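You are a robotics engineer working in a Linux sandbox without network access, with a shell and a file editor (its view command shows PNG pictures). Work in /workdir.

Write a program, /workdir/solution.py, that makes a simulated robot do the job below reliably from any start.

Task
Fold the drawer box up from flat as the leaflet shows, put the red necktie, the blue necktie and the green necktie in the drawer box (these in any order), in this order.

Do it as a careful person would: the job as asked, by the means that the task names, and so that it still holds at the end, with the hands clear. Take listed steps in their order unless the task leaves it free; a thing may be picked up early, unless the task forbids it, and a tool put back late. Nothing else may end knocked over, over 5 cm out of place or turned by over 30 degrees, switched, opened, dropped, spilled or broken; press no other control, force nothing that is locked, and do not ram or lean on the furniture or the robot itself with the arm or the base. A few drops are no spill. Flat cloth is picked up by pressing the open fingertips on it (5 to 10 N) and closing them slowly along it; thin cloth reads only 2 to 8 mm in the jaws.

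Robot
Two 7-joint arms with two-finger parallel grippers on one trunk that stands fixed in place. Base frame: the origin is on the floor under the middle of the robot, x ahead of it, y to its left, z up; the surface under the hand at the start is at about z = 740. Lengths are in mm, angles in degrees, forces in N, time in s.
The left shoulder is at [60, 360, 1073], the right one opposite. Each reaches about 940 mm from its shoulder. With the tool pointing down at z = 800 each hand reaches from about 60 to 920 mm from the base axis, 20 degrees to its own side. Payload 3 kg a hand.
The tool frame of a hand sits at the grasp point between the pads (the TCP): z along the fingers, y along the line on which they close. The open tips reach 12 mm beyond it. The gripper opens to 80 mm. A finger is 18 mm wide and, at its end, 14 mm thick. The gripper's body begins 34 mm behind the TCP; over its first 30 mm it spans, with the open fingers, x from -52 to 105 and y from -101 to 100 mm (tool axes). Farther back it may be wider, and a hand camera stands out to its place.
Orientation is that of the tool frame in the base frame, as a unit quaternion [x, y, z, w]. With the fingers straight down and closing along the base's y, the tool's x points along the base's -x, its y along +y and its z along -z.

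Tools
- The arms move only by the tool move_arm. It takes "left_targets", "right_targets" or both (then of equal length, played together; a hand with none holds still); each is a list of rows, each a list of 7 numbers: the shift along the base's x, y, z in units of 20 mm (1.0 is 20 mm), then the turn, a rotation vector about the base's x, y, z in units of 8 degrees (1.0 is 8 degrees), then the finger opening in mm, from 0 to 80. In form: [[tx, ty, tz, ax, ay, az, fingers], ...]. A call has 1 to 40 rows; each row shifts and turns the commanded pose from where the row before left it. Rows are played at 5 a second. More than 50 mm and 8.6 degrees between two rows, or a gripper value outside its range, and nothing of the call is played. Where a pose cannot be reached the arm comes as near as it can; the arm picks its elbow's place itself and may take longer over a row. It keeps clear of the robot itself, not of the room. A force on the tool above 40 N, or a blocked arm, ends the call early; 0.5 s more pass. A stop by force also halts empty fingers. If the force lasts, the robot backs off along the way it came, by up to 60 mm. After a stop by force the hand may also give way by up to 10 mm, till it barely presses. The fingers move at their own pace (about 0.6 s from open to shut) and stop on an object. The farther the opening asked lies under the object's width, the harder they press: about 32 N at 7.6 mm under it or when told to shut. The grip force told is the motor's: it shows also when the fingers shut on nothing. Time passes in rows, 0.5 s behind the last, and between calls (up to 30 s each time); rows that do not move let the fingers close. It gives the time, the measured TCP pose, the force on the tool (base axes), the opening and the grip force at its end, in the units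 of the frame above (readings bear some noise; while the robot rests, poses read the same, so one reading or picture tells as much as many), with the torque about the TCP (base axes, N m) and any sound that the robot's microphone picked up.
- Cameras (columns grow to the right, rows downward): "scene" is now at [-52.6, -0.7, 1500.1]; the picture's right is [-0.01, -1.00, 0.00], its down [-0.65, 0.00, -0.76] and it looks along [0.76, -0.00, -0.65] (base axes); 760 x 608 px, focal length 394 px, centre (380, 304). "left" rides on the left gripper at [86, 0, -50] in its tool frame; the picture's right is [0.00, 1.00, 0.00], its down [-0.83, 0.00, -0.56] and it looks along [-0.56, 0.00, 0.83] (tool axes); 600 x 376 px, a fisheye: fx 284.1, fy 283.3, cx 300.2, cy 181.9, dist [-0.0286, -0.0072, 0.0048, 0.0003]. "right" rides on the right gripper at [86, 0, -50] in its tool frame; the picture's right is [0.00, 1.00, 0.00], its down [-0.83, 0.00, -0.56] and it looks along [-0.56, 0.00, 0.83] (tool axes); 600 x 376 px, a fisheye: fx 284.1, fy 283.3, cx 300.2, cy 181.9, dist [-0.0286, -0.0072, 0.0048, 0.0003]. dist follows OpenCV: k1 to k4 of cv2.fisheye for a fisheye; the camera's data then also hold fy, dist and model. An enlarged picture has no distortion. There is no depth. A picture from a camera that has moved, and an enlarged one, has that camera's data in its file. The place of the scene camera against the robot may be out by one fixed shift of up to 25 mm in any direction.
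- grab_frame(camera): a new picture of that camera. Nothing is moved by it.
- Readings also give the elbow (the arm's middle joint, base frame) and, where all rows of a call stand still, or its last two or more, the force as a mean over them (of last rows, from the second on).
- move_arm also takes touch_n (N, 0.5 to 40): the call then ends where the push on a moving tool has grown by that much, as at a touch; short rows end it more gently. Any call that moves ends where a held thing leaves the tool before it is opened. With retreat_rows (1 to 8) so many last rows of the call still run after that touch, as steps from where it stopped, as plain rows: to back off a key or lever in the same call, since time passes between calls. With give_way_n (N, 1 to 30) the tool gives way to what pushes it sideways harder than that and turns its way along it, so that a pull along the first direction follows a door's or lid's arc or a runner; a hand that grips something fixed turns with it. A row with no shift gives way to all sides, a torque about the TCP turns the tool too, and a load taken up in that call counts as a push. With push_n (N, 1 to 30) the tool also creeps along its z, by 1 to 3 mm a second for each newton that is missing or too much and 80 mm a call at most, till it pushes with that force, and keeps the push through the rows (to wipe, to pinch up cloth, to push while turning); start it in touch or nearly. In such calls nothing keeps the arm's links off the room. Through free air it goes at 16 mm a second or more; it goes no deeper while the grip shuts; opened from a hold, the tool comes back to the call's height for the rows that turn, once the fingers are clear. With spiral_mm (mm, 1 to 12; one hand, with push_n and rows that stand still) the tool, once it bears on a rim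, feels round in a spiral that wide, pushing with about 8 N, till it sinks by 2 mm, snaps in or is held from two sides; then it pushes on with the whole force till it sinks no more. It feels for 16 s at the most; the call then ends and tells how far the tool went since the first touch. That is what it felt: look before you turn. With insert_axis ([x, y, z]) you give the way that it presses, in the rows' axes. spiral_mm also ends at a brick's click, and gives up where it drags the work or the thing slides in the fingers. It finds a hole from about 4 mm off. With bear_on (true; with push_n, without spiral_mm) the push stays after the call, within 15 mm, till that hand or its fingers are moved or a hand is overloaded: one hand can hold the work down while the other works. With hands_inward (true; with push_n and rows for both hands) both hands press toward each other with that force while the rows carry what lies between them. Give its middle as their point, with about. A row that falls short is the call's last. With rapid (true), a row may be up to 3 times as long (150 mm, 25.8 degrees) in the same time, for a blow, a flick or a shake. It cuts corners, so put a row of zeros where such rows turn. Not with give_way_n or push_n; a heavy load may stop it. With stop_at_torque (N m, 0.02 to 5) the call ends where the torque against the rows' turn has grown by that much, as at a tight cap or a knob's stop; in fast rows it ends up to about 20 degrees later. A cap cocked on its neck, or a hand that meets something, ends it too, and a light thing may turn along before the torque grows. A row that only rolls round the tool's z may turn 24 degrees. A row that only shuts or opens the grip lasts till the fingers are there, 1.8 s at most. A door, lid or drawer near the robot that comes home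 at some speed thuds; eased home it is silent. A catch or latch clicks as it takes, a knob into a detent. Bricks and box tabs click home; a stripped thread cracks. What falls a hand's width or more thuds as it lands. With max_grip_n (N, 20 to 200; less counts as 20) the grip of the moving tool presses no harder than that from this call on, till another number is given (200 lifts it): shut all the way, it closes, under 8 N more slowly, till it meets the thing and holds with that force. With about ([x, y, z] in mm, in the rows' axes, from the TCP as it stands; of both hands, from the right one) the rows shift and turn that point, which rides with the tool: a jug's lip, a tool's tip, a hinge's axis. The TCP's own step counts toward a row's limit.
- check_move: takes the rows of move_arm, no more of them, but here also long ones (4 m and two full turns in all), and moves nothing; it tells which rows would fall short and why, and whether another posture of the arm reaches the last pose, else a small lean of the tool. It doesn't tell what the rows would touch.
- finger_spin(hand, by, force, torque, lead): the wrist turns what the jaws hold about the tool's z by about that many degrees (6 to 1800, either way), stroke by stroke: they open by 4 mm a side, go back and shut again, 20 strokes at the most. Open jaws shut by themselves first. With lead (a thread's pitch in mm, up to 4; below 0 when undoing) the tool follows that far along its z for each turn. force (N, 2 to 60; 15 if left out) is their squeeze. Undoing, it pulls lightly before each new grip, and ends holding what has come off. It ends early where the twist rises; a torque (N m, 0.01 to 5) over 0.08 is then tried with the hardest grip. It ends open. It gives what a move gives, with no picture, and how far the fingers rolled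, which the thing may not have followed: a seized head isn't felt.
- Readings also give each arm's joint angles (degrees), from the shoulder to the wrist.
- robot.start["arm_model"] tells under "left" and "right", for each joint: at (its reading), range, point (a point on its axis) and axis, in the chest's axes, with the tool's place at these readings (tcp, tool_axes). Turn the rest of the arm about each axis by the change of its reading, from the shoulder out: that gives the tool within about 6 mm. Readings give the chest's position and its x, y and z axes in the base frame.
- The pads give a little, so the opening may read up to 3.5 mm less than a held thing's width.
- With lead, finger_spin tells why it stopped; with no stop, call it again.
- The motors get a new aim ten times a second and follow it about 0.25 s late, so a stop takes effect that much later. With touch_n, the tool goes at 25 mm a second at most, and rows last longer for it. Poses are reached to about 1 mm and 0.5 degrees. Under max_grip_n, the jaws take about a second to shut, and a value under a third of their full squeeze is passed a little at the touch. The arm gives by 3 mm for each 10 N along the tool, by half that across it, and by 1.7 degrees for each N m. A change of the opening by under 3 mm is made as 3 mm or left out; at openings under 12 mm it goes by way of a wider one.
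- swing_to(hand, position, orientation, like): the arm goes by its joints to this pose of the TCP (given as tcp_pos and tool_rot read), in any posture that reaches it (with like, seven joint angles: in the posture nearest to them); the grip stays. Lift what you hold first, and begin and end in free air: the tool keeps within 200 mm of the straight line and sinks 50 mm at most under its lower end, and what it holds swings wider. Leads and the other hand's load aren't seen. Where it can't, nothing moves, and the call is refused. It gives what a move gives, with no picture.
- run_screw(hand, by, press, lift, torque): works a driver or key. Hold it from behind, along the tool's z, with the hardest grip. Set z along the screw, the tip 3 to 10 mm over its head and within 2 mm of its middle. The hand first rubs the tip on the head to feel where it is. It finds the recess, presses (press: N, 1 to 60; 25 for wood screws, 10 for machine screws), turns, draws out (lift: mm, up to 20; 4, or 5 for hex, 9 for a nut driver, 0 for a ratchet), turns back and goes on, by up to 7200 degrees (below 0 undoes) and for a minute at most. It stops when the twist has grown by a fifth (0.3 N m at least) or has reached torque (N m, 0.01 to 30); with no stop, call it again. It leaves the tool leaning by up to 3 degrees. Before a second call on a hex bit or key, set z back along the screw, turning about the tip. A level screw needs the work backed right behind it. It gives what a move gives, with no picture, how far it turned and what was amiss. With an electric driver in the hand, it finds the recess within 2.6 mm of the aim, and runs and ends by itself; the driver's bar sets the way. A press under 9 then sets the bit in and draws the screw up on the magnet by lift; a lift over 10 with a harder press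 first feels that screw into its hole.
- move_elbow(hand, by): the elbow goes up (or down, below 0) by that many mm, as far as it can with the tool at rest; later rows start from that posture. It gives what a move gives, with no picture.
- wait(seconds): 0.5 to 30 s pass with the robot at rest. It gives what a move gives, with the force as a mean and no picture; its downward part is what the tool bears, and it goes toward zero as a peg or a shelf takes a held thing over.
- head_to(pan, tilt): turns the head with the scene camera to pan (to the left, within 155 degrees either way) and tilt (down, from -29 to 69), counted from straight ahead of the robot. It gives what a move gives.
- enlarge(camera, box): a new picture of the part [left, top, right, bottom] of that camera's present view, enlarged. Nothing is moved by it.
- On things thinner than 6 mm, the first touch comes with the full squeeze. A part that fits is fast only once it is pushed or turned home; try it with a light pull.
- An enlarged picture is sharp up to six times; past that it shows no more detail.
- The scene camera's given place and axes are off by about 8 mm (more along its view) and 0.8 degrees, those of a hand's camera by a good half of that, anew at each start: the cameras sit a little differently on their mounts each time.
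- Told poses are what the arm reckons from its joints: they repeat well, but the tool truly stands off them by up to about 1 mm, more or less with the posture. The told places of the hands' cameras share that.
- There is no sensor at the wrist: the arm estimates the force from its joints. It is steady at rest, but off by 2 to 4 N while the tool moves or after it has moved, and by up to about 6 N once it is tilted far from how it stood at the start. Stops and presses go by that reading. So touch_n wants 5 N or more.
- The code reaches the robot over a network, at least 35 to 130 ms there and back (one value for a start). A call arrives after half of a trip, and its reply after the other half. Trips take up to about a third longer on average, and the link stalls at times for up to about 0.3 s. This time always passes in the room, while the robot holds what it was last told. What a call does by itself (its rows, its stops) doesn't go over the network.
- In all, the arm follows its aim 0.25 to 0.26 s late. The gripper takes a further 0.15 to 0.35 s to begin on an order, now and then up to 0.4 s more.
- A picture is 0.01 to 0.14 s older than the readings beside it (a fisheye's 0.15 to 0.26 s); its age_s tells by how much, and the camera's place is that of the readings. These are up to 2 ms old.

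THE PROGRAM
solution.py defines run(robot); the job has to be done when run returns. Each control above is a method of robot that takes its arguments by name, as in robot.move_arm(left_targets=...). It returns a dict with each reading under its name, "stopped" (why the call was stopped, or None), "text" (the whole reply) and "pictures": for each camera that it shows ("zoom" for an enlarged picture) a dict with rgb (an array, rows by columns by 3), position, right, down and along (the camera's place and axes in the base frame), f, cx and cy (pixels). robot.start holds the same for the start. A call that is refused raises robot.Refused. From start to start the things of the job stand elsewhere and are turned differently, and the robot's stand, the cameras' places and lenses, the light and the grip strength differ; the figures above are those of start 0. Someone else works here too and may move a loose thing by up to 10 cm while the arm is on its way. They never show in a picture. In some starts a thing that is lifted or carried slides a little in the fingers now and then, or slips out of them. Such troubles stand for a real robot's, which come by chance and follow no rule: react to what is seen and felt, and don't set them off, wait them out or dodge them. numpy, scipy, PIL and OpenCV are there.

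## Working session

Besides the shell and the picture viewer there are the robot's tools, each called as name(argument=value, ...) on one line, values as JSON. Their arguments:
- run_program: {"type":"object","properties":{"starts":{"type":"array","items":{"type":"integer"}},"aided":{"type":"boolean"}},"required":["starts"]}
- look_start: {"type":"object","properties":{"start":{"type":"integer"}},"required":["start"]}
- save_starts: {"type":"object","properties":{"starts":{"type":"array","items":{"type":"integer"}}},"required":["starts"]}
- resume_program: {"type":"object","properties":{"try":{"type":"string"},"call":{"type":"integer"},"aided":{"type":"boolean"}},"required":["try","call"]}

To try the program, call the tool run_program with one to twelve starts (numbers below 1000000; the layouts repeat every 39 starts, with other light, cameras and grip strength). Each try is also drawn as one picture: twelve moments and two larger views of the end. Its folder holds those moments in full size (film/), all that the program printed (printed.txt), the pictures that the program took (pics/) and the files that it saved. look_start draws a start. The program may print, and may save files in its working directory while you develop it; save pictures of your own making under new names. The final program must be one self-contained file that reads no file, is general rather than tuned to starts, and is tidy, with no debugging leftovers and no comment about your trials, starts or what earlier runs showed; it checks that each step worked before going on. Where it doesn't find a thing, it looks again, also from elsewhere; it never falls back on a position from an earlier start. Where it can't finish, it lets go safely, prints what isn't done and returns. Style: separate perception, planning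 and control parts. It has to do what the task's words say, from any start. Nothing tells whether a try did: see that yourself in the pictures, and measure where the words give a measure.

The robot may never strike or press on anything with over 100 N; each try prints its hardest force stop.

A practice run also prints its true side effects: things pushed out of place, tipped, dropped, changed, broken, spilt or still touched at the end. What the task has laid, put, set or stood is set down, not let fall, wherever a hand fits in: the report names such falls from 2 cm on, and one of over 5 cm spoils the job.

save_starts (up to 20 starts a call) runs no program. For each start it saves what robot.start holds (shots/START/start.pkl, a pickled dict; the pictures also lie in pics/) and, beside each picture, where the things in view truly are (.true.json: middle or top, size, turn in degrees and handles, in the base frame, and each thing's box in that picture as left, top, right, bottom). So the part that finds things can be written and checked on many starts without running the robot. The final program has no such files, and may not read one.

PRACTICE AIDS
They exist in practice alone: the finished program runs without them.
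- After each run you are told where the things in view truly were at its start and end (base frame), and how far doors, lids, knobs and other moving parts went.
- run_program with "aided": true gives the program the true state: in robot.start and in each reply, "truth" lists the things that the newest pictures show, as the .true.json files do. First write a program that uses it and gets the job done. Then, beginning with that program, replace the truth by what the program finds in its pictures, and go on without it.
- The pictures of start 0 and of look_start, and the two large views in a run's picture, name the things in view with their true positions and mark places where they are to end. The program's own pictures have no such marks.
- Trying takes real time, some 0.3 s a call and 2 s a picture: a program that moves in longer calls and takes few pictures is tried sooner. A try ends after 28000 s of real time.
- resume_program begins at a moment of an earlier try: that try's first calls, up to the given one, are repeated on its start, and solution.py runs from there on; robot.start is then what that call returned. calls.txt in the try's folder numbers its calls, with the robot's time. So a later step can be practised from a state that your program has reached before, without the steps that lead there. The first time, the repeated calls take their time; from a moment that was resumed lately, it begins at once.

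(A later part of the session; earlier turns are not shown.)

```bash
cd /workdir; ls; wc -l src/*; cat src/a_head.py src/d_plan.py
```

```text
__pycache__
build
build.sh
dev
pics
runs
shots
solution.py
src
start0
view
   74 src/a_head.py
  285 src/b_view.py
  144 src/c_table.py
  259 src/d_plan.py
  166 src/e_hand.py
  395 src/f_job.py
 1323 total
"""Fold the drawer box up from flat and stand the three rolled neckties in it.

Units are mm, degrees and newtons. In a box frame, u runs along the box to the right,
v across it away from the robot, and z up from the table.
"""
import cv2
import numpy as np
from scipy.ndimage import map_coordinates
from scipy.optimize import least_squares
from scipy.spatial.transform import Rotation

X, Y, Z = np.eye(3)
TABLE = 740.0
STAND_FRONT = 160.0     # the robot's own stand reaches this far at table height

# The cut of the blank, measured to the middle of the card.
CARD = 3.0
WALL_V = 71.5       # creases of the long walls
WALL_H = 63.3
EAR_U = 125.0       # creases of the ears
END_U = 128.2       # creases of the outer end walls
OUTER_H, ROLL_W, INNER_H = 63.1, 6.8, 61.0
TABS = 2            # each end wall locks with so many clicks
FLAP_END = END_U + OUTER_H + ROLL_W + INNER_H

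TIES = ('red', 'blue', 'green')
TIE_RADIUS, TIE_HEIGHT, BOARD_HEIGHT = 25.5, 54.0, 9.0


class Failed(Exception):
    """A step did not have its effect."""


def sin(angle):
    return np.sin(np.radians(angle))


def cos(angle):
    return np.cos(np.radians(angle))


def heading(vector):
    return np.degrees(np.arctan2(vector[1], vector[0]))


def wrapped(angle, period=360):
    return (angle + period / 2) % period - period / 2


class Frame:
    """A place and a turn on the table."""

    def __init__(self, x, y, yaw):
        self.x, self.y, self.yaw = float(x), float(y), float(yaw)
        self.centre = np.array([x, y, TABLE])
        self.u = np.array([sin(yaw), -cos(yaw), 0])
        self.v = np.array([cos(yaw), sin(yaw), 0])

    def at(self, u, v, z=0):
        return self.centre + self.u * u + self.v * v + Z * z

    def to_base(self, points):
        return self.centre + np.asarray(points) @ [self.u, self.v, Z]

    def to_local(self, points):
        return (np.asarray(points) - self.centre) @ np.transpose([self.u, self.v, Z])

    def toward(self, other, share):
        x, y, _ = self.centre + (other.centre - self.centre) * share
        return Frame(x, y, self.yaw + (other.yaw - self.yaw) * share)

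    def distance(self, other):
        return np.linalg.norm(self.centre - other.centre)


# ---------------------------------------------------------------- planning

SHOULDER = {'left': np.array([60.0, 360.0, 1073.0]), 'right': np.array([60.0, -360.0, 1073.0])}
WRIST = 207.0                       # from the TCP back to the wrist
NEAREST, FARTHEST = 305.0, 772.0    # the wrist's range from its shoulder, seen from above
TIP, FINGER_HALF, FINGER_THICK = 12.0, 9.0, 14.0
GIVE = 0.3                          # the arm gives by so many mm for each newton
TRAVEL = TABLE + 135                # the hands pass over the box and the ties at this height
SWEEP_U = 88.0                      # where along a long wall the right hand folds it


class Pose:
    """A TCP place, a yaw (not wrapped), a lean (a level vector, the way the wrist leans) and an opening.

    At yaw 0 the fingers close along y and the hand's camera is on the robot's side.
    """

    def __init__(self, place, yaw, lean=(0, 0, 0), gap=80):
        self.place, self.yaw = np.array(place, float), float(yaw)
        self.lean, self.gap = np.array(lean, float), float(gap)

    @property
    def rotation(self):
        return (Rotation.from_rotvec(np.cross(Z, self.lean), degrees=True)
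                * Rotation.from_euler('z', self.yaw, degrees=True) * Rotation.from_quat([0, 1, 0, 0]))

    def but(self, **changes):
        return Pose(**{**vars(self), **changes})

    def moved(self, shift):
        return self.but(place=self.place + shift)

    def at_height(self, z):
        return self.but(place=[*self.place[:2], z])

    def with_point(self, tool_point):
        """The pose that has this point of the tool where this one has its TCP."""
        return self.moved(-self.rotation.apply(tool_point))

    def toward(self, other, share):
        return Pose(self.place + (other.place - self.place) * share, self.yaw + (other.yaw - self.yaw) * share,
                    self.lean + (other.lean - self.lean) * share, other.gap)

    def turn_to(self, other):
        return np.hypot(other.yaw - self.yaw, np.linalg.norm(other.lean - self.lean))

    def wrist_range(self, hand):
        return np.linalg.norm((self.place - self.rotation.apply(Z) * WRIST - SHOULDER[hand])[:2])


REST = {'left': Pose([343, 643, 1000], 0), 'right': Pose([400, -450, 1000], 90)}


def level(yaw):
    return np.array([cos(yaw), sin(yaw), 0])


def elbow_up(start, hand, pose):
    """The joint angles that reach the pose with the elbow straight over the arm."""
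    model = start['arm_model'][hand]

    def misfit(angles):
        place, rotation = np.array(model['tcp']), Rotation.from_matrix(np.transpose(model['tool_axes']))
        joints = zip(np.insert(angles, 2, 0) - model['at'], model['point'], model['axis'])
        for change, point, axis in reversed(list(joints)):
            turn = Rotation.from_rotvec(np.multiply(axis, change), degrees=True)
            place, rotation = point + turn.apply(place - point), turn * rotation
        return np.r_[start['chest position'] + place - pose.place, 300 * (rotation * pose.rotation.inv()).as_rotvec()]
    sign, bearing = 1 if hand == 'right' else -1, heading(pose.place - SHOULDER[hand])
    return np.insert(least_squares(misfit, [sign * bearing, 30, 100, 0, 50, sign * (bearing - pose.yaw)]).x, 2, 0)


def least_lean(hand, pose, direction, most=14):
    """The least lean along the direction that brings the pose within reach."""
    return next((lean for lean in range(most)
                 if pose.but(lean=pose.lean + direction * lean).wrist_range(hand) <= FARTHEST), most)


def survey_poses(frame):
    return [Pose(frame.at(0, 0, 305) - level(yaw) * offset, yaw)
            for yaw, offset in ((70, 130), (0, 110), (-90, 170), (-170, 50))]


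def lack(value, wanted):
    return max(0.0, wanted - value)


def crowding(table, box, spot, margin):
    """How much the box, slid straight to the spot, lacks of the margin to other things."""
    rim = box.frame.to_local(box.rim())
    return sum(lack(table.clearance(box.frame.toward(spot, share).to_base(rim)), margin * share)
               for share in (0.25, 0.5, 0.75, 1))


def edge_spot(table, box):
    """Where the near long wall hangs over the table's edge, and the right hand has room in front of it."""
    def cost(spot):
        cramped = lack(wall_sweep(spot, 0)(0).wrist_range('left'), 220)
        return 50 * crowding(table, box, spot, 20) + 3 * cramped + abs(spot.y - box.frame.y)
    return min((Frame(table.edge + WALL_V + 25, y, 0) for y in np.arange(120, 520, 6)), key=cost)


def overhangs(table, frame):
    return abs(frame.yaw) < 7 and 12 < frame.at(SWEEP_U, -WALL_V)[0] - table.edge < 38


def spots(table, inset):
    return [Frame(x, y, 0) for x in np.arange(table.edge + inset, table.edge + 220, 10)
            for y in np.arange(-100, 600, 10)]


def work_spot(table, box):
    """Where both hands can work on the left end of the box."""
    def cost(spot):
        reach = (lack(ear_pose(spot, -1, 78, 0, 85).wrist_range('left'), NEAREST)
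                 + lack(FARTHEST, Pose(spot.at(EAR_U, 0), 0).wrist_range('right')) / 4)
        hemmed = lack(table.clearance([spot.at(u, 175) for u in (-175, -125, -75)]), 20)
        return 50 * crowding(table, box, spot, 20) + 8 * (reach + hemmed) + spot.distance(Frame(480, 200, 0))
    return min(spots(table, WALL_V + 18), key=cost)


def turning_spot(table, near):
    """Where the box can swing round with its flaps out."""
    def cost(spot):
        hemmed = lack(table.clearance(spot.centre), np.hypot(FLAP_END, WALL_V) + 15)
        reach = lack(Pose(spot.at(0, -95), 0).wrist_range('left'), NEAREST)
        return 20 * hemmed + 8 * reach + 2 * lack(spot.x - table.edge, 80) + spot.distance(near)
    return min(spots(table, 45), key=cost)


def loading_spot(table, box):
    """Where the right hand reaches into all of the folded box."""
    def cost(spot):
        beyond = lack(FARTHEST, Pose(spot.at(*SLOTS[0]), 0).wrist_range('right'))
        return (50 * crowding(table, box, spot, 22) + 4 * beyond + 100 * lack(40, beyond)
                + spot.distance(box.frame) + 5 * abs(spot.yaw - box.frame.yaw))
    turned = [Frame(spot.x, spot.y, yaw) for yaw in (0, 25) for spot in spots(table, WALL_V + 14)]
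    return min([box.frame, *turned], key=cost)


def rear_push_pose(frame, back):
    """The open fingertips on the table, so far behind the flat blank's far edge."""
    return Pose(frame.at(0, WALL_V + WALL_H + back, -0.3), frame.yaw, -frame.v * 6).with_point([FINGER_HALF, 0, TIP])


def wall_sweep(frame, swivel):
    """The right hand's pose for each angle of the near wall. Swivelled, it keeps farther from the left arm's foot."""
    def pose(angle):
        radial, normal = -frame.v * cos(angle) + Z * sin(angle), frame.v * sin(angle) + Z * cos(angle)
        contact = frame.at(SWEEP_U, -WALL_V, CARD / 2) + radial * 52 - normal * CARD / 2
        tool = Pose(contact, frame.yaw + 180 + swivel, -level(frame.yaw + swivel) * 45, 0 if swivel else 20)
        return tool.with_point([FINGER_HALF, FINGER_THICK if swivel else 0, TIP])
    return pose


def way_under_wall(frame, swivel):
    """Down past the near wall's free edge and in under it."""
    under = wall_sweep(frame, swivel)(0).moved(-Z * 17)
    outside = under.moved(-frame.v * 20)
    return [outside.moved(Z * 75), outside, under]


def wall_grip(frame, side, u, angle, height):
    """Jaws across a long wall that stands at this angle; the hand's camera is on the box's right."""
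    rise = side * frame.v * cos(angle) + Z * sin(angle)
    return Pose(frame.at(u, side * WALL_V, CARD / 2) + rise * height, frame.yaw + 90, side * frame.v * (90 - angle), 0)


def carrying_way(box, stops):
    """The left hand's poses that slide the box by a raised long wall through the stops."""
    frames = [box.frame]
    for stop in stops:
        start = frames[-1]
        count = int(max(abs(stop.yaw - start.yaw) / 6, stop.distance(start) / 15)) + 1
        frames += [start.toward(stop, (k + 1) / count) for k in range(count)]
    side = -1 if box.folds['wall', -1] > 60 else 1
    angle = np.clip(90 - 0.4 * (90 - box.folds['wall', side]), 84, 90)

    def way(u):
        return [wall_grip(frame, side, u, angle, 56).but(yaw=frame.yaw + 90 * side) for frame in frames]

    def cost(u):
        return 10 * lack(min(pose.wrist_range('left') for pose in way(u)), NEAREST) + abs(u)
    return way(min(range(-90, 91, 30), key=cost))


def ear_pose(frame, side, wall_angle, angle, height=43, gap=0):
    """Jaws across a left ear that is folded by this angle."""
    rise = side * frame.v * cos(wall_angle) + Z * sin(wall_angle)
    inward = Z * cos(wall_angle) - side * frame.v * sin(wall_angle)
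    root = frame.at(-EAR_U, side * WALL_V, CARD / 2)
    return Pose(root + rise * height + 48 * (inward * sin(angle) - frame.u * cos(angle)),
                frame.yaw + side * (angle - 90), side * frame.v * (90 - wall_angle), gap)


def wedge_pose(frame, out, z, lean):
    """The left fingertips as a wedge, so far outside the left end's crease."""
    return Pose(frame.at(-END_U - out, -25, z), frame.yaw + 90, -frame.u * lean, 10).with_point([FINGER_HALF, 0, TIP])


def tongs_pose(frame, out, z, lean, gap, tool_point):
    """The left jaws astride the left end, with a point of the tool so far outside its crease."""
    return Pose(frame.at(-END_U - out, 0, z), frame.yaw, -frame.u * lean, gap).with_point(tool_point)


def rolling_way(frame):
    """The inner finger tips the end flap over its top creases, then the closing tongs roll it down inside."""
    def inner(out, z):
        return tongs_pose(frame, out, z, 45, 60, [0, -30 - FINGER_THICK, TIP])

    def outer(z, lean, gap):
        return tongs_pose(frame, 3.5, z, lean, gap, [0, gap / 2, TIP])
    approach = [inner(140, 150), inner(115, 90), inner(90, 82)]
    tip_over = ([inner(114 * cos(angle), 114 * sin(angle)) for angle in range(45, 91, 5)]
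                + [inner(56 * cos(angle) - 3.5, 56 * sin(angle) + 66) for angle in range(100, 131, 10)]
                + [outer(50, 45, 60)])
    roll = [outer(*stage) for stage in ((50, 38, 56), (50, 32, 52), (50, 26, 48), (50, 19, 44), (50, 12, 41),
                                        (48, 5, 38), (45, 0, 35), (38, 0, 32), (33, 0, 29), (30, 0, 26))
            for _ in range(2)]
    return approach, tip_over, roll


SLOTS = [(-48, 0), (16, 0), (80, 0)]


def depth_in_box(frame, point):
    """How far the point lies inside the box's walls; below zero it is outside."""
    u, v, _ = frame.to_local(point)
    return min(EAR_U - abs(u), WALL_V - abs(v))


def spacing(point, others):
    return min([np.inf] + [np.linalg.norm((point - other)[:2]) for other in others])


def free_slot(frame, ties):
    """The first place in the box that is clear of the ties."""
    places = [frame.at(u, v) for u, v in SLOTS + [(u, v) for v in (0, -18, 18) for u in range(80, -85, -8)]]
    return max(places, key=lambda place: min(2 * TIE_RADIUS + 7, spacing(place, ties)))


def tie_poses(frame, tie, others, height):
    """The right hand's poses at a tie and at a slot. Both lean alike, so that the tie stays upright."""
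    def cost(pose):
        fingers = [pose.place + level(pose.yaw + 90) * side * (pose.gap + FINGER_THICK) / 2 for side in SIDES]
        sign = np.sign(depth_in_box(frame, pose.place))
        room = min(min(sign * depth_in_box(frame, finger), spacing(finger, others) - TIE_RADIUS) for finger in fingers)
        wrist = pose.wrist_range('right')
        return (20 * (lack(FARTHEST, wrist) + lack(wrist, NEAREST)) + 5 * lack(room, 20)
                + np.linalg.norm(pose.lean) + abs(pose.yaw - frame.yaw - 90) / 20)

    def best(place, lean, gap):
        return min((Pose(place, yaw, -level(yaw) * lean, gap) for yaw in frame.yaw + np.arange(-15, 166, 15)), key=cost)
    pick, place = [*tie[:2], TABLE + height], free_slot(frame, others) + Z * (height + CARD)
    return min(([best(pick, lean, 80), best(place, lean, 64)] for lean in range(-8, 15, 2)),
               key=lambda poses: sum(map(cost, poses)))
```

```bash
cd /workdir; cat src/e_hand.py src/f_job.py
```

```text
# ---------------------------------------------------------------- control

class Blocked(Failed):
    """A move was stopped by force or fell short."""


class Hand:
    """One arm. `aim` follows the pose that the robot was last told to hold."""

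    def __init__(self, robot, name):
        self.robot, self.name = robot, name
        self.other, self.held_width, self.clicks = None, 0, 0
        self.reading = robot.start
        self.aim = REST[name].but(gap=min(80, self.gap))
        self.take_measured()

    def read(self, key):
        return np.array(self.reading[f'{self.name}_{key}'], float)

    @property
    def gap(self):
        return float(self.read('finger_gap'))

    def measured(self):
        rotation = Rotation.from_quat(self.read('tool_rot'))
        back = -rotation.apply(Z)
        lean = level(heading(back)) * np.degrees(np.arccos(np.clip(back[2], -1, 1)))
        closing = (Rotation.from_rotvec(np.cross(Z, lean), degrees=True).inv() * rotation).apply(Y)
        yaw = self.aim.yaw + wrapped(heading(closing) - 90 - self.aim.yaw)
        return Pose(self.read('tcp_pos'), yaw, lean, self.aim.gap)

    def take_measured(self):
        self.aim = self.measured()

    def note(self, reply):
        self.reading = self.other.reading = reply
        self.clicks += (reply.get('heard') or '').count('click')
        return reply

    def split(self, way, step):
        poses, last = [], self.aim
        for pose in way:
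            count = int(np.ceil(max(1, np.linalg.norm(pose.place - last.place) / step, last.turn_to(pose) / 7.6)))
            poses += [last.toward(pose, (k + 1) / count) for k in range(count)]
            last = pose
        return poses

    def targets(self, poses):
        return {f'{self.name}_targets': [
            np.r_[(pose.place - last.place) / 20, (pose.rotation * last.rotation.inv()).as_rotvec(degrees=True) / 8,
                  pose.gap].tolist() for last, pose in zip([self.aim, *poses], poses)]}

    def reaches(self, way):
        return 'fall short' not in self.robot.check_move(**self.targets(way))['text']

    def play(self, poses, **options):
        reply = self.note(self.robot.move_arm(**self.targets(poses), **options))
        self.aim = poses[-1]
        return reply['stopped']

    def go(self, *way, step=40, holding=False, slack=12, **options):
        """Move through the poses in rows of at most `step`. Returns whether a touch ended the move."""
        poses = self.split(way, step)
        while poses:
            stopped = self.play(poses[:40], **options)
            now = self.measured()
            if holding and not stopped and self.gap < self.held_width / 2:
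                raise Failed(f'the {self.name} hand lost its hold')
            if not stopped:
                poses = poses[40:]
                miss = now.place - self.aim.place
                if 'push_n' in options:
                    along = self.aim.rotation.apply(Z)
                    self.aim = self.aim.moved(along * (miss @ along))
                elif np.linalg.norm(miss) > slack or now.turn_to(self.aim) > 10:
                    self.take_measured()
                    raise Blocked(f'the {self.name} hand fell short')
                continue
            done = int(np.argmin([np.linalg.norm(pose.place - now.place) + pose.turn_to(now) for pose in poses[:40]]))
            self.aim = poses[done]
            self.take_measured()
            self.other.take_measured()
            if 'held thing' in stopped and not holding:
                poses = self.split(poses[done:], step)
            elif 'held thing' in stopped:
                raise Failed(f'the {self.name} hand lost its hold')
            elif 'touch_n' in options and 'limit' not in stopped:
                return True
            else:
                raise Blocked(stopped)
        return False

    def shift(self, vector, **options):
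        return self.go(self.aim.moved(vector), **options)

    def jaws(self, gap, rows=5, **options):
        self.go(*[self.aim.but(gap=gap)] * rows, **options)

    def grip(self, thinnest, thickest, what, force=200):
        self.jaws(0, 7, max_grip_n=force)
        if not thinnest < self.gap < thickest:
            raise Failed(f'the {self.name} hand has not got {what}')
        self.held_width = self.gap

    def press(self, force, **options):
        self.go(*[self.aim] * 5, push_n=6)
        self.go(*[self.aim] * 5, push_n=force, **options)

    def pin(self, force):
        """Press down and stay put, so that the push grows if the work tries to rise."""
        self.go(*[self.aim] * 5, push_n=6)
        self.shift(-Z * (force - 6) * GIVE, step=2)

    def feel_down(self, z):
        """Lower what is held, at most to this height, till it bears. A touch is believed when it repeats."""
        for _ in range(4):
            start = self.aim.place[2]
            if not self.go(self.aim.at_height(z), step=3, holding=True, touch_n=7) or start - self.aim.place[2] < 3:
                return

    def lift_off(self, height=35):
        """Rise from a press, which has left the robot's own aim lower than ours."""
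        self.shift(Z * height, slack=25)
        self.aim = self.aim.but(place=self.measured().place)

    def rise(self, z=TRAVEL):
        if self.aim.place[2] < z - 1:
            self.go(self.aim.at_height(z), slack=25)

    def swing(self, pose):
        """Cross free air by the joints, which brings the elbow up and the robot's aim back to ours."""
        self.rise()
        try:
            reply = self.note(self.robot.swing_to(
                hand=self.name, position=pose.place.tolist(), orientation=pose.rotation.as_quat().tolist(),
                like=elbow_up(self.robot.start, self.name, pose).tolist()))
        except self.robot.Refused:
            self.go(pose, pose, slack=40)
        else:
            self.aim = pose.but(gap=self.aim.gap)
            if not reply['stopped']:
                return
        self.take_measured()

    def hover(self, pose, z=TRAVEL):
        self.swing(pose.at_height(z))

    def descend(self, pose):
        """Come down with the fingers set, slowly from the height of the walls on."""
        self.go(*[self.aim.but(gap=pose.gap)] * 3, pose.at_height(max(pose.place[2], TABLE + 90)), step=20)
        self.go(pose, step=8)

    def rest(self):
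        if np.linalg.norm(self.aim.place - REST[self.name].place) > 5:
            self.swing(REST[self.name])

    def let_go(self):
        """Open and back out along the fingers, whatever the hand was doing."""
        self.note(self.robot.wait(seconds=0.5))
        if self.measured().place[2] < TRAVEL - 10:
            self.jaws(min(80, self.gap + 14), slack=100)
            self.shift(-self.aim.rotation.apply(Z) * 45, step=15, slack=100)
            self.rise()



class Job:
    """The steps of the work. Each one looks, acts, looks again and is repeated if it had no effect."""

    def __init__(self, robot):
        self.robot, self.eyes = robot, Eyes(robot)
        self.left, self.right = Hand(robot, 'left'), Hand(robot, 'right')
        self.left.other, self.right.other = self.right, self.left
        self.box = self.table = None

    def rest(self):
        self.right.rest()
        self.left.rest()

    def let_go(self):
        for hand in (self.left, self.right):
            try:
                hand.let_go()
            except Blocked as trouble:
                print(f'while letting go: {trouble}')

    def look(self, *unsure):
        self.rest()
        self.box = self.eyes.locate(self.box, unsure)

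    def view_from(self, hand, pose):
        hand.swing(pose)
        hand.jaws(80, 3, slack=80)
        return self.eyes.grab(hand.name)

    def reach(self, hand, pose, z=TRAVEL):
        """Bring the hand to a pose at the box, unless the box was moved while the hand was on its way."""
        hand.hover(pose, z)
        self.check_unmoved()
        hand.descend(pose)

    def check_unmoved(self):
        if self.eyes.new_teal(self.box) > 200:
            raise Failed('the box was moved')

    def persist(self, act, done, what, unsure=(), tries=4):
        """Act until the pictures show that it is done."""
        for _ in range(tries):
            if done():
                return
            try:
                act()
            except Failed as trouble:
                print(f'{what}: {trouble}')
                self.let_go()
            self.look(*unsure)
        if not done():
            raise Failed(f'could not {what}')

    def survey(self):
        self.rest()
        for pan, tilt in ((5, 50), (15, 46), (-5, 55)):
            self.robot.head_to(pan=pan, tilt=tilt)
            try:
                box = search_box(Box(Frame(600, 250, 0)), self.eyes.grab('scene'))
                scene = self.eyes.zoom(box.corners())
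                box, _ = fit_box(box, [scene])
                views = [self.view_from(self.left, pose) for pose in survey_poses(box.frame)]
                self.rest()
                self.box = self.eyes.calibrate(box, scene, views)
            except Failed as trouble:
                print(f'find the blank: {trouble}')
                self.rest()
                continue
            self.table = TableMap(find_table_edge(self.box, views))
            self.table.add(self.eyes.overview, self.box, shadow=12)
            return
        raise Failed('could not find the blank')

    def slide_blank(self):
        """Drag the flat blank near the table's edge, then push it there from behind, which squares it."""
        left, frame = self.left, self.box.frame
        goal = edge_spot(self.table, self.box)
        room_behind = self.table.clearance([frame.at(u, WALL_V + WALL_H + 40) for u in (-50, 0, 50)]) > 20
        if room_behind and abs(frame.yaw) < 12 and abs(goal.y - frame.y) < 20 and frame.x > goal.x + 3:
            start = rear_push_pose(frame, 10)
            self.reach(left, start.moved(Z * 4))
            left.go(start, step=2)
            self.box = self.box.at(Frame(goal.x, frame.y, 0))
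            left.go(rear_push_pose(self.box.frame, 0), step=10)
            left.shift(X * 8 + Z * 30)
            return
        goal = frame.toward(Frame(goal.x + 25, goal.y, 0), 1.15)
        u = np.clip(frame.yaw * 4, -150, 150)
        start, stop = (Pose(place.at(u, 0, CARD + TIP - 4.5), place.yaw) for place in (frame, goal))
        self.reach(left, start.moved(Z * 8))
        left.go(start, step=3)
        self.box = self.box.at(frame.toward(goal, 0.75))
        left.go(stop, step=6)
        left.shift(Z * 30)

    def fold_near_wall(self):
        """Hold the floor down and fold the wall well past upright, for it springs back."""
        left, right, frame = self.left, self.right, self.box.frame
        right.swing(way_under_wall(frame, 0)[0].moved(frame.u * 140 + Z * 110))
        hold = Pose(frame.at(-62, 2, CARD + 1.8), frame.yaw, frame.v * 11).with_point([0, 0, TIP])
        self.reach(left, hold.moved(Z * 3))
        left.pin(23)
        swivel = next((angle for angle in (0, 12) if right.reaches(way_under_wall(frame, angle))), 22)
        above, outside, under = way_under_wall(frame, swivel)
        right.go(above)
        right.go(outside, under, step=10)
        self.box = self.box.folded({('wall', -1): 78})
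        sweep = wall_sweep(frame, swivel)
        right.go(*[sweep(angle) for angle in (*range(0, 50, 5), *range(50, 139, 4))], step=8)
        self.robot.wait(seconds=9)
        right.go(*[sweep(angle) for angle in range(130, 60, -8)], step=8)
        right.go(right.aim.moved(Z * 60 - frame.v * 15), right.aim.moved(frame.u * 140 + Z * 130))
        left.lift_off()

    def carry(self, *stops):
        left = self.left
        way = carrying_way(self.box, stops)
        self.reach(left, way[0].but(gap=40))
        left.grip(1, 6, 'the wall', force=25)
        held, start = way[0], self.box.frame
        try:
            left.go(*way[1:], holding=True)
        finally:
            turn = left.aim.yaw - held.yaw
            x, y, _ = left.aim.place + Rotation.from_euler('z', turn, degrees=True).apply(start.centre - held.place)
            self.box = self.box.at(Frame(x, y, start.yaw + turn))
        left.jaws(40)

    def move_box(self, goal):
        def there():
            return self.box.frame.distance(goal) < 10 and abs(self.box.frame.yaw - goal.yaw) < 4
        self.persist(lambda: self.carry(goal), there, 'move the box')

    def turn_box(self, goal):
        """Give the box half a turn where it has room, and leave it at the goal."""
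        spot = turning_spot(self.table, goal)

        def turn():
            self.carry(Frame(spot.x, spot.y, self.box.frame.yaw), Frame(spot.x, spot.y, 180),
                       Frame(goal.x, goal.y, 180))

        def turned():
            return abs(self.box.frame.yaw - 180) < 4 and self.box.frame.distance(goal) < 10
        self.persist(turn, turned, 'turn the box')
        self.box = self.box.renamed()

    def raise_near_wall(self, place):
        """`place` brings the wall over the table's edge, where the right hand can get under it."""
        def act():
            self.persist(place, lambda: overhangs(self.table, self.box.frame), 'reach the edge', tries=8)
            self.fold_near_wall()
        self.persist(act, lambda: self.box.folds['wall', -1] > 68, 'fold a long wall up',
                     [any_angle(('wall', -1))])

    def fold_long_walls(self):
        self.raise_near_wall(self.slide_blank)
        spot = edge_spot(self.table, self.box)
        self.turn_box(spot)
        self.raise_near_wall(lambda: self.carry(spot))

    def fold_ear(self, side):
        left, frame, folds = self.left, self.box.frame, self.box.folds
        wall, start = np.clip(folds['wall', side], 72, 90), folds['ear', -1, side]
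        above = ear_pose(frame, side, wall, start, 85, 30)
        left.hover(above.but(lean=(0, 0, 0)))
        left.go(above, above, step=12)
        left.go(ear_pose(frame, side, wall, start, gap=30), step=10)
        left.grip(1, 6, 'the ear', force=20)
        self.box = self.box.folded({('ear', -1, side): 86})
        left.go(*[ear_pose(frame, side, wall, angle) for angle in np.linspace(start, 146, 28)[1:]])
        self.robot.wait(seconds=8)
        left.go(*[ear_pose(frame, side, wall, angle) for angle in np.linspace(146, 95, 10)[1:]])
        left.jaws(30)
        left.go(ear_pose(frame, side, wall, 95, 100, 30))

    def fold_left_ears(self):
        def open_sides():
            return [side for side in SIDES if self.box.folds['ear', -1, side] < 70]

        def act():
            frame = self.box.frame
            hold = Pose(frame.at(228, 0, CARD + 0.3), frame.yaw + 90, -frame.u * 12)
            self.reach(self.right, hold.with_point([-FINGER_HALF, 0, TIP]).moved(Z * 3), TRAVEL + 30)
            self.right.press(20, bear_on=True)
            for side in open_sides():
                self.fold_ear(side)
            self.right.lift_off()
        self.persist(act, lambda: not open_sides(), 'fold the ears in',
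                     [any_angle(('ear', -1, side)) for side in SIDES])

    def fold_ears(self):
        spot = work_spot(self.table, self.box)
        self.move_box(spot)
        self.fold_left_ears()
        self.turn_box(spot)
        self.fold_left_ears()

    def hold_near_wall(self):
        frame = self.box.frame
        grip = wall_grip(frame, -1, 90, np.clip(self.box.folds['wall', -1] + 1, 78, 90), 54)
        grip = grip.but(lean=grip.lean + frame.u * least_lean('right', grip, frame.u))
        self.reach(self.right, grip.but(gap=40))
        self.right.grip(1, 6, 'the wall')

    def raise_left_end(self):
        """Tip the box so that a wedge gets under the end flap, and stand the flap up."""
        left, right, frame = self.left, self.right, self.box.frame
        self.hold_near_wall()
        grip = right.aim
        right.go(grip.but(lean=grip.lean + frame.u * 5).moved(Z * 16 + frame.u * 4), step=3, holding=True)
        left.swing(wedge_pose(frame, 160, 160, 50))
        left.descend(wedge_pose(frame, 160, 18, 50))
        left.go(wedge_pose(frame, 112, 18, 50), wedge_pose(frame, 95, 35, 50), step=8)
        right.go(grip, step=3)
        self.box = self.box.folded({('outer', -1): 50})
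        left.go(*[wedge_pose(frame, 100 * cos(angle), 100 * sin(angle), np.interp(angle, [40, 105], [50, 20]))
                  for angle in range(25, 96, 5)])
        self.robot.wait(seconds=6)
        left.go(wedge_pose(frame, 60, 110, 20), wedge_pose(frame, 130, 150, 20), step=10)
        right.jaws(40)

    def draw_walls_in(self):
        """Press on the right ears and draw them together: the tabs only reach their slots between upright walls."""
        right, frame = self.right, self.box.frame
        lean = frame.u * least_lean('right', Pose(frame.at(EAR_U, 0), 0), frame.u)

        def pose(z, gap):
            return Pose(frame.at(EAR_U + 1, 0, z), frame.yaw + 90, lean, gap).with_point([0, 0, TIP])
        self.reach(right, pose(70, 80))
        right.go(pose(65, 80), step=2)
        right.go(*[pose(z, gap) for z, gap in ((63, 72), (61, 64), (59, 56), (57, 50)) for _ in range(5)])
        right.go(*[right.aim] * 5, push_n=16, bear_on=True)

    def roll_left_end(self):
        """Roll the end flap over the ears, pinch and rock it till its tabs click, and press it home."""
        left, right, frame = self.left, self.right, self.box.frame
        last = self.box.closed(1)
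        if last:
            self.hold_near_wall()
        else:
            self.draw_walls_in()

        def pinch(lean, gap=0):
            return tongs_pose(frame, 2, 37, lean, gap, [0, left.gap / 2, 3])

        def insist(pose, rows):
            try:
                left.go(*[pose] * rows, step=3)
            except Blocked as trouble:
                print(f'seat the tabs: {trouble}')
        approach, tip_over, roll = rolling_way(frame)
        left.swing(approach[0].moved(Z * 30))
        left.go(*approach)
        self.box = self.box.folded(CLOSED_END)
        left.go(*tip_over, step=8)
        left.go(*roll, step=3)
        left.go(*[left.aim.but(gap=23)] * 2, pinch(-9, 23), step=3)
        insist(left.aim.but(gap=0).moved(-frame.u * 1.5), 6)
        for _ in range(6):
            for lean in (0, 7, 0, -9):
                insist(pinch(lean), 3)
            if left.clicks >= TABS:
                break
        left.go(*[pinch(0, 24)] * 5)
        left.shift(-Z * 6, step=3)
        left.press(22)
        left.lift_off(60)
        if last:
            right.jaws(40)
        else:
            right.lift_off()

    def close_left_end(self):
        """The end is locked if it stays shut, and its tabs have clicked or it has been pressed home twice."""
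        shut = []

        def locked():
            return self.box.closed(-1) and (self.left.clicks >= TABS or shut[-1])

        def act():
            shut.append(self.box.closed(-1))
            if not shut[-1]:
                self.left.clicks = 0
            self.persist(self.raise_left_end, lambda: self.box.folds['outer', -1] > 32, 'raise an end wall',
                         [OPEN_ENDS])
            self.roll_left_end()
        self.persist(act, locked, 'lock an end wall', [[CLOSED_END, *OPEN_ENDS]], tries=5)

    def close_ends(self):
        spot = self.box.frame
        self.close_left_end()
        self.turn_box(Frame(spot.x, spot.y, 0))
        self.close_left_end()

    def find_ties(self):
        """Each tie's middle, from the head's camera or else from the right hand's, high over the table."""
        self.look()
        edge, frame = self.table.edge, self.box.frame
        ranges = (edge - 20, edge + 480), (-520, frame.y + 200)
        view = self.eyes.zoom([(x, y, TABLE + 30) for x in ranges[0] for y in ranges[1]], margin=0)
        ties = {colour: find_tie(view, colour, *ranges) for colour in TIES}
        for y in (-250, 0):
            missing = [colour for colour in TIES if ties[colour] is None]
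            if missing:
                pose = Pose([edge + 100, y, TABLE + 300], 0)
                view = self.view_from(self.right, pose)
                ties.update({colour: find_tie(view, colour, ranges[0], (-560, 800)) for colour in missing})
        return ties

    def calibrate_right_camera(self):
        frame, views = self.box.frame, []
        for yaw in (90, 20):
            views.append(self.view_from(self.right, Pose(frame.at(60, 0, 190) - level(yaw) * 90, yaw)))
        self.right.rest()
        mount = self.eyes.mounts['right']
        _, support = fit_box(self.box, views + [self.eyes.zoom(self.box.corners())], mounts=[mount])
        if support < 0.5:
            mount.error = np.zeros(6)

    def pick_tie(self, colour, tie, others, height):
        """Find the tie with the hand's camera and grip it. Returns the poses at the tie and at its slot."""
        right = self.right
        for _ in range(4):
            pick, _ = tie_poses(self.box.frame, tie, others, height)
            view = self.view_from(right, pick.at_height(TRAVEL))
            seen = find_tie(view, colour, *[(value - 130, value + 130) for value in tie[:2]])
            if seen is None:
                raise Failed('it is not under the hand')
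            tie, moved = seen, spacing(seen, [tie])
            if moved < 20:
                break
        pick, place = tie_poses(self.box.frame, tie, others, height)
        if not right.reaches([pick, pick.at_height(TRAVEL), place.at_height(TRAVEL), place.moved(-Z * BOARD_HEIGHT)]):
            raise Failed('the way to the box is out of reach')
        right.go(pick.at_height(TRAVEL - 10), pick.at_height(TABLE + 90), step=15)
        if right.go(pick, step=5, touch_n=9):
            raise Failed('a finger met something')
        right.grip(2 * TIE_RADIUS - 5, TIE_HEIGHT + 6, 'the tie')
        return pick.but(gap=0), place.but(gap=0)

    def set_tie_down(self, pose):
        """Carry the tie over the walls to the pose and leave it there, if it comes to stand at that height."""
        right, z = self.right, pose.place[2]
        right.go(right.aim.at_height(z + WALL_H + 14), pose.at_height(z + WALL_H + 14), step=30, holding=True)
        right.feel_down(z - BOARD_HEIGHT - 7)
        if right.aim.place[2] > z + 25:
            raise Blocked('the tie met something on its way down')
        right.jaws(right.gap + 12)
        right.rise()

    def load_ties(self):
        self.table.add(self.eyes.grab('scene'), self.box, shadow=60)
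        self.move_box(loading_spot(self.table, self.box))
        self.calibrate_right_camera()
        tried, dropped = [], set()
        while True:
            ties = {colour: tie for colour, tie in self.find_ties().items() if tie is not None}
            inside = [colour for colour, tie in ties.items() if depth_in_box(self.box.frame, tie) > 10]
            waiting = [colour for colour in ties
                       if (colour not in inside or colour in dropped) and tried.count(colour) < 5]
            if not waiting:
                break
            colour = min(waiting, key=lambda colour: (colour not in inside, tried.count(colour), -ties[colour][1]))
            tie = ties.pop(colour)
            try:
                pick, place = self.pick_tie(colour, tie, list(ties.values()), 37 if colour in tried else 48)
                dropped.add(colour)
                try:
                    self.set_tie_down(place)
                except Blocked as trouble:
                    print(f'the {colour} necktie goes back: {trouble}')
                    self.set_tie_down(pick)
                dropped.remove(colour)
            except Failed as trouble:
                print(f'put the {colour} necktie in the box: {trouble}')
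                self.let_go()
            tried.append(colour)
        if len(inside) < len(TIES):
            raise Failed('not seen in the box: ' + ', '.join(colour for colour in TIES if colour not in inside))


def run(robot):
    job = Job(robot)
    steps = [('find the blank', job.survey), ('fold the long walls up', job.fold_long_walls),
             ('fold the four ears in', job.fold_ears), ('lock both end walls', job.close_ends),
             ('put the neckties in the box', job.load_ties)]
    try:
        while steps:
            steps[0][1]()
            steps.pop(0)
        job.rest()
    except (Failed, robot.Refused) as trouble:
        print(f'Stopped: {trouble}. Not done: ' + ', '.join(name for name, _ in steps))
        job.let_go()
```

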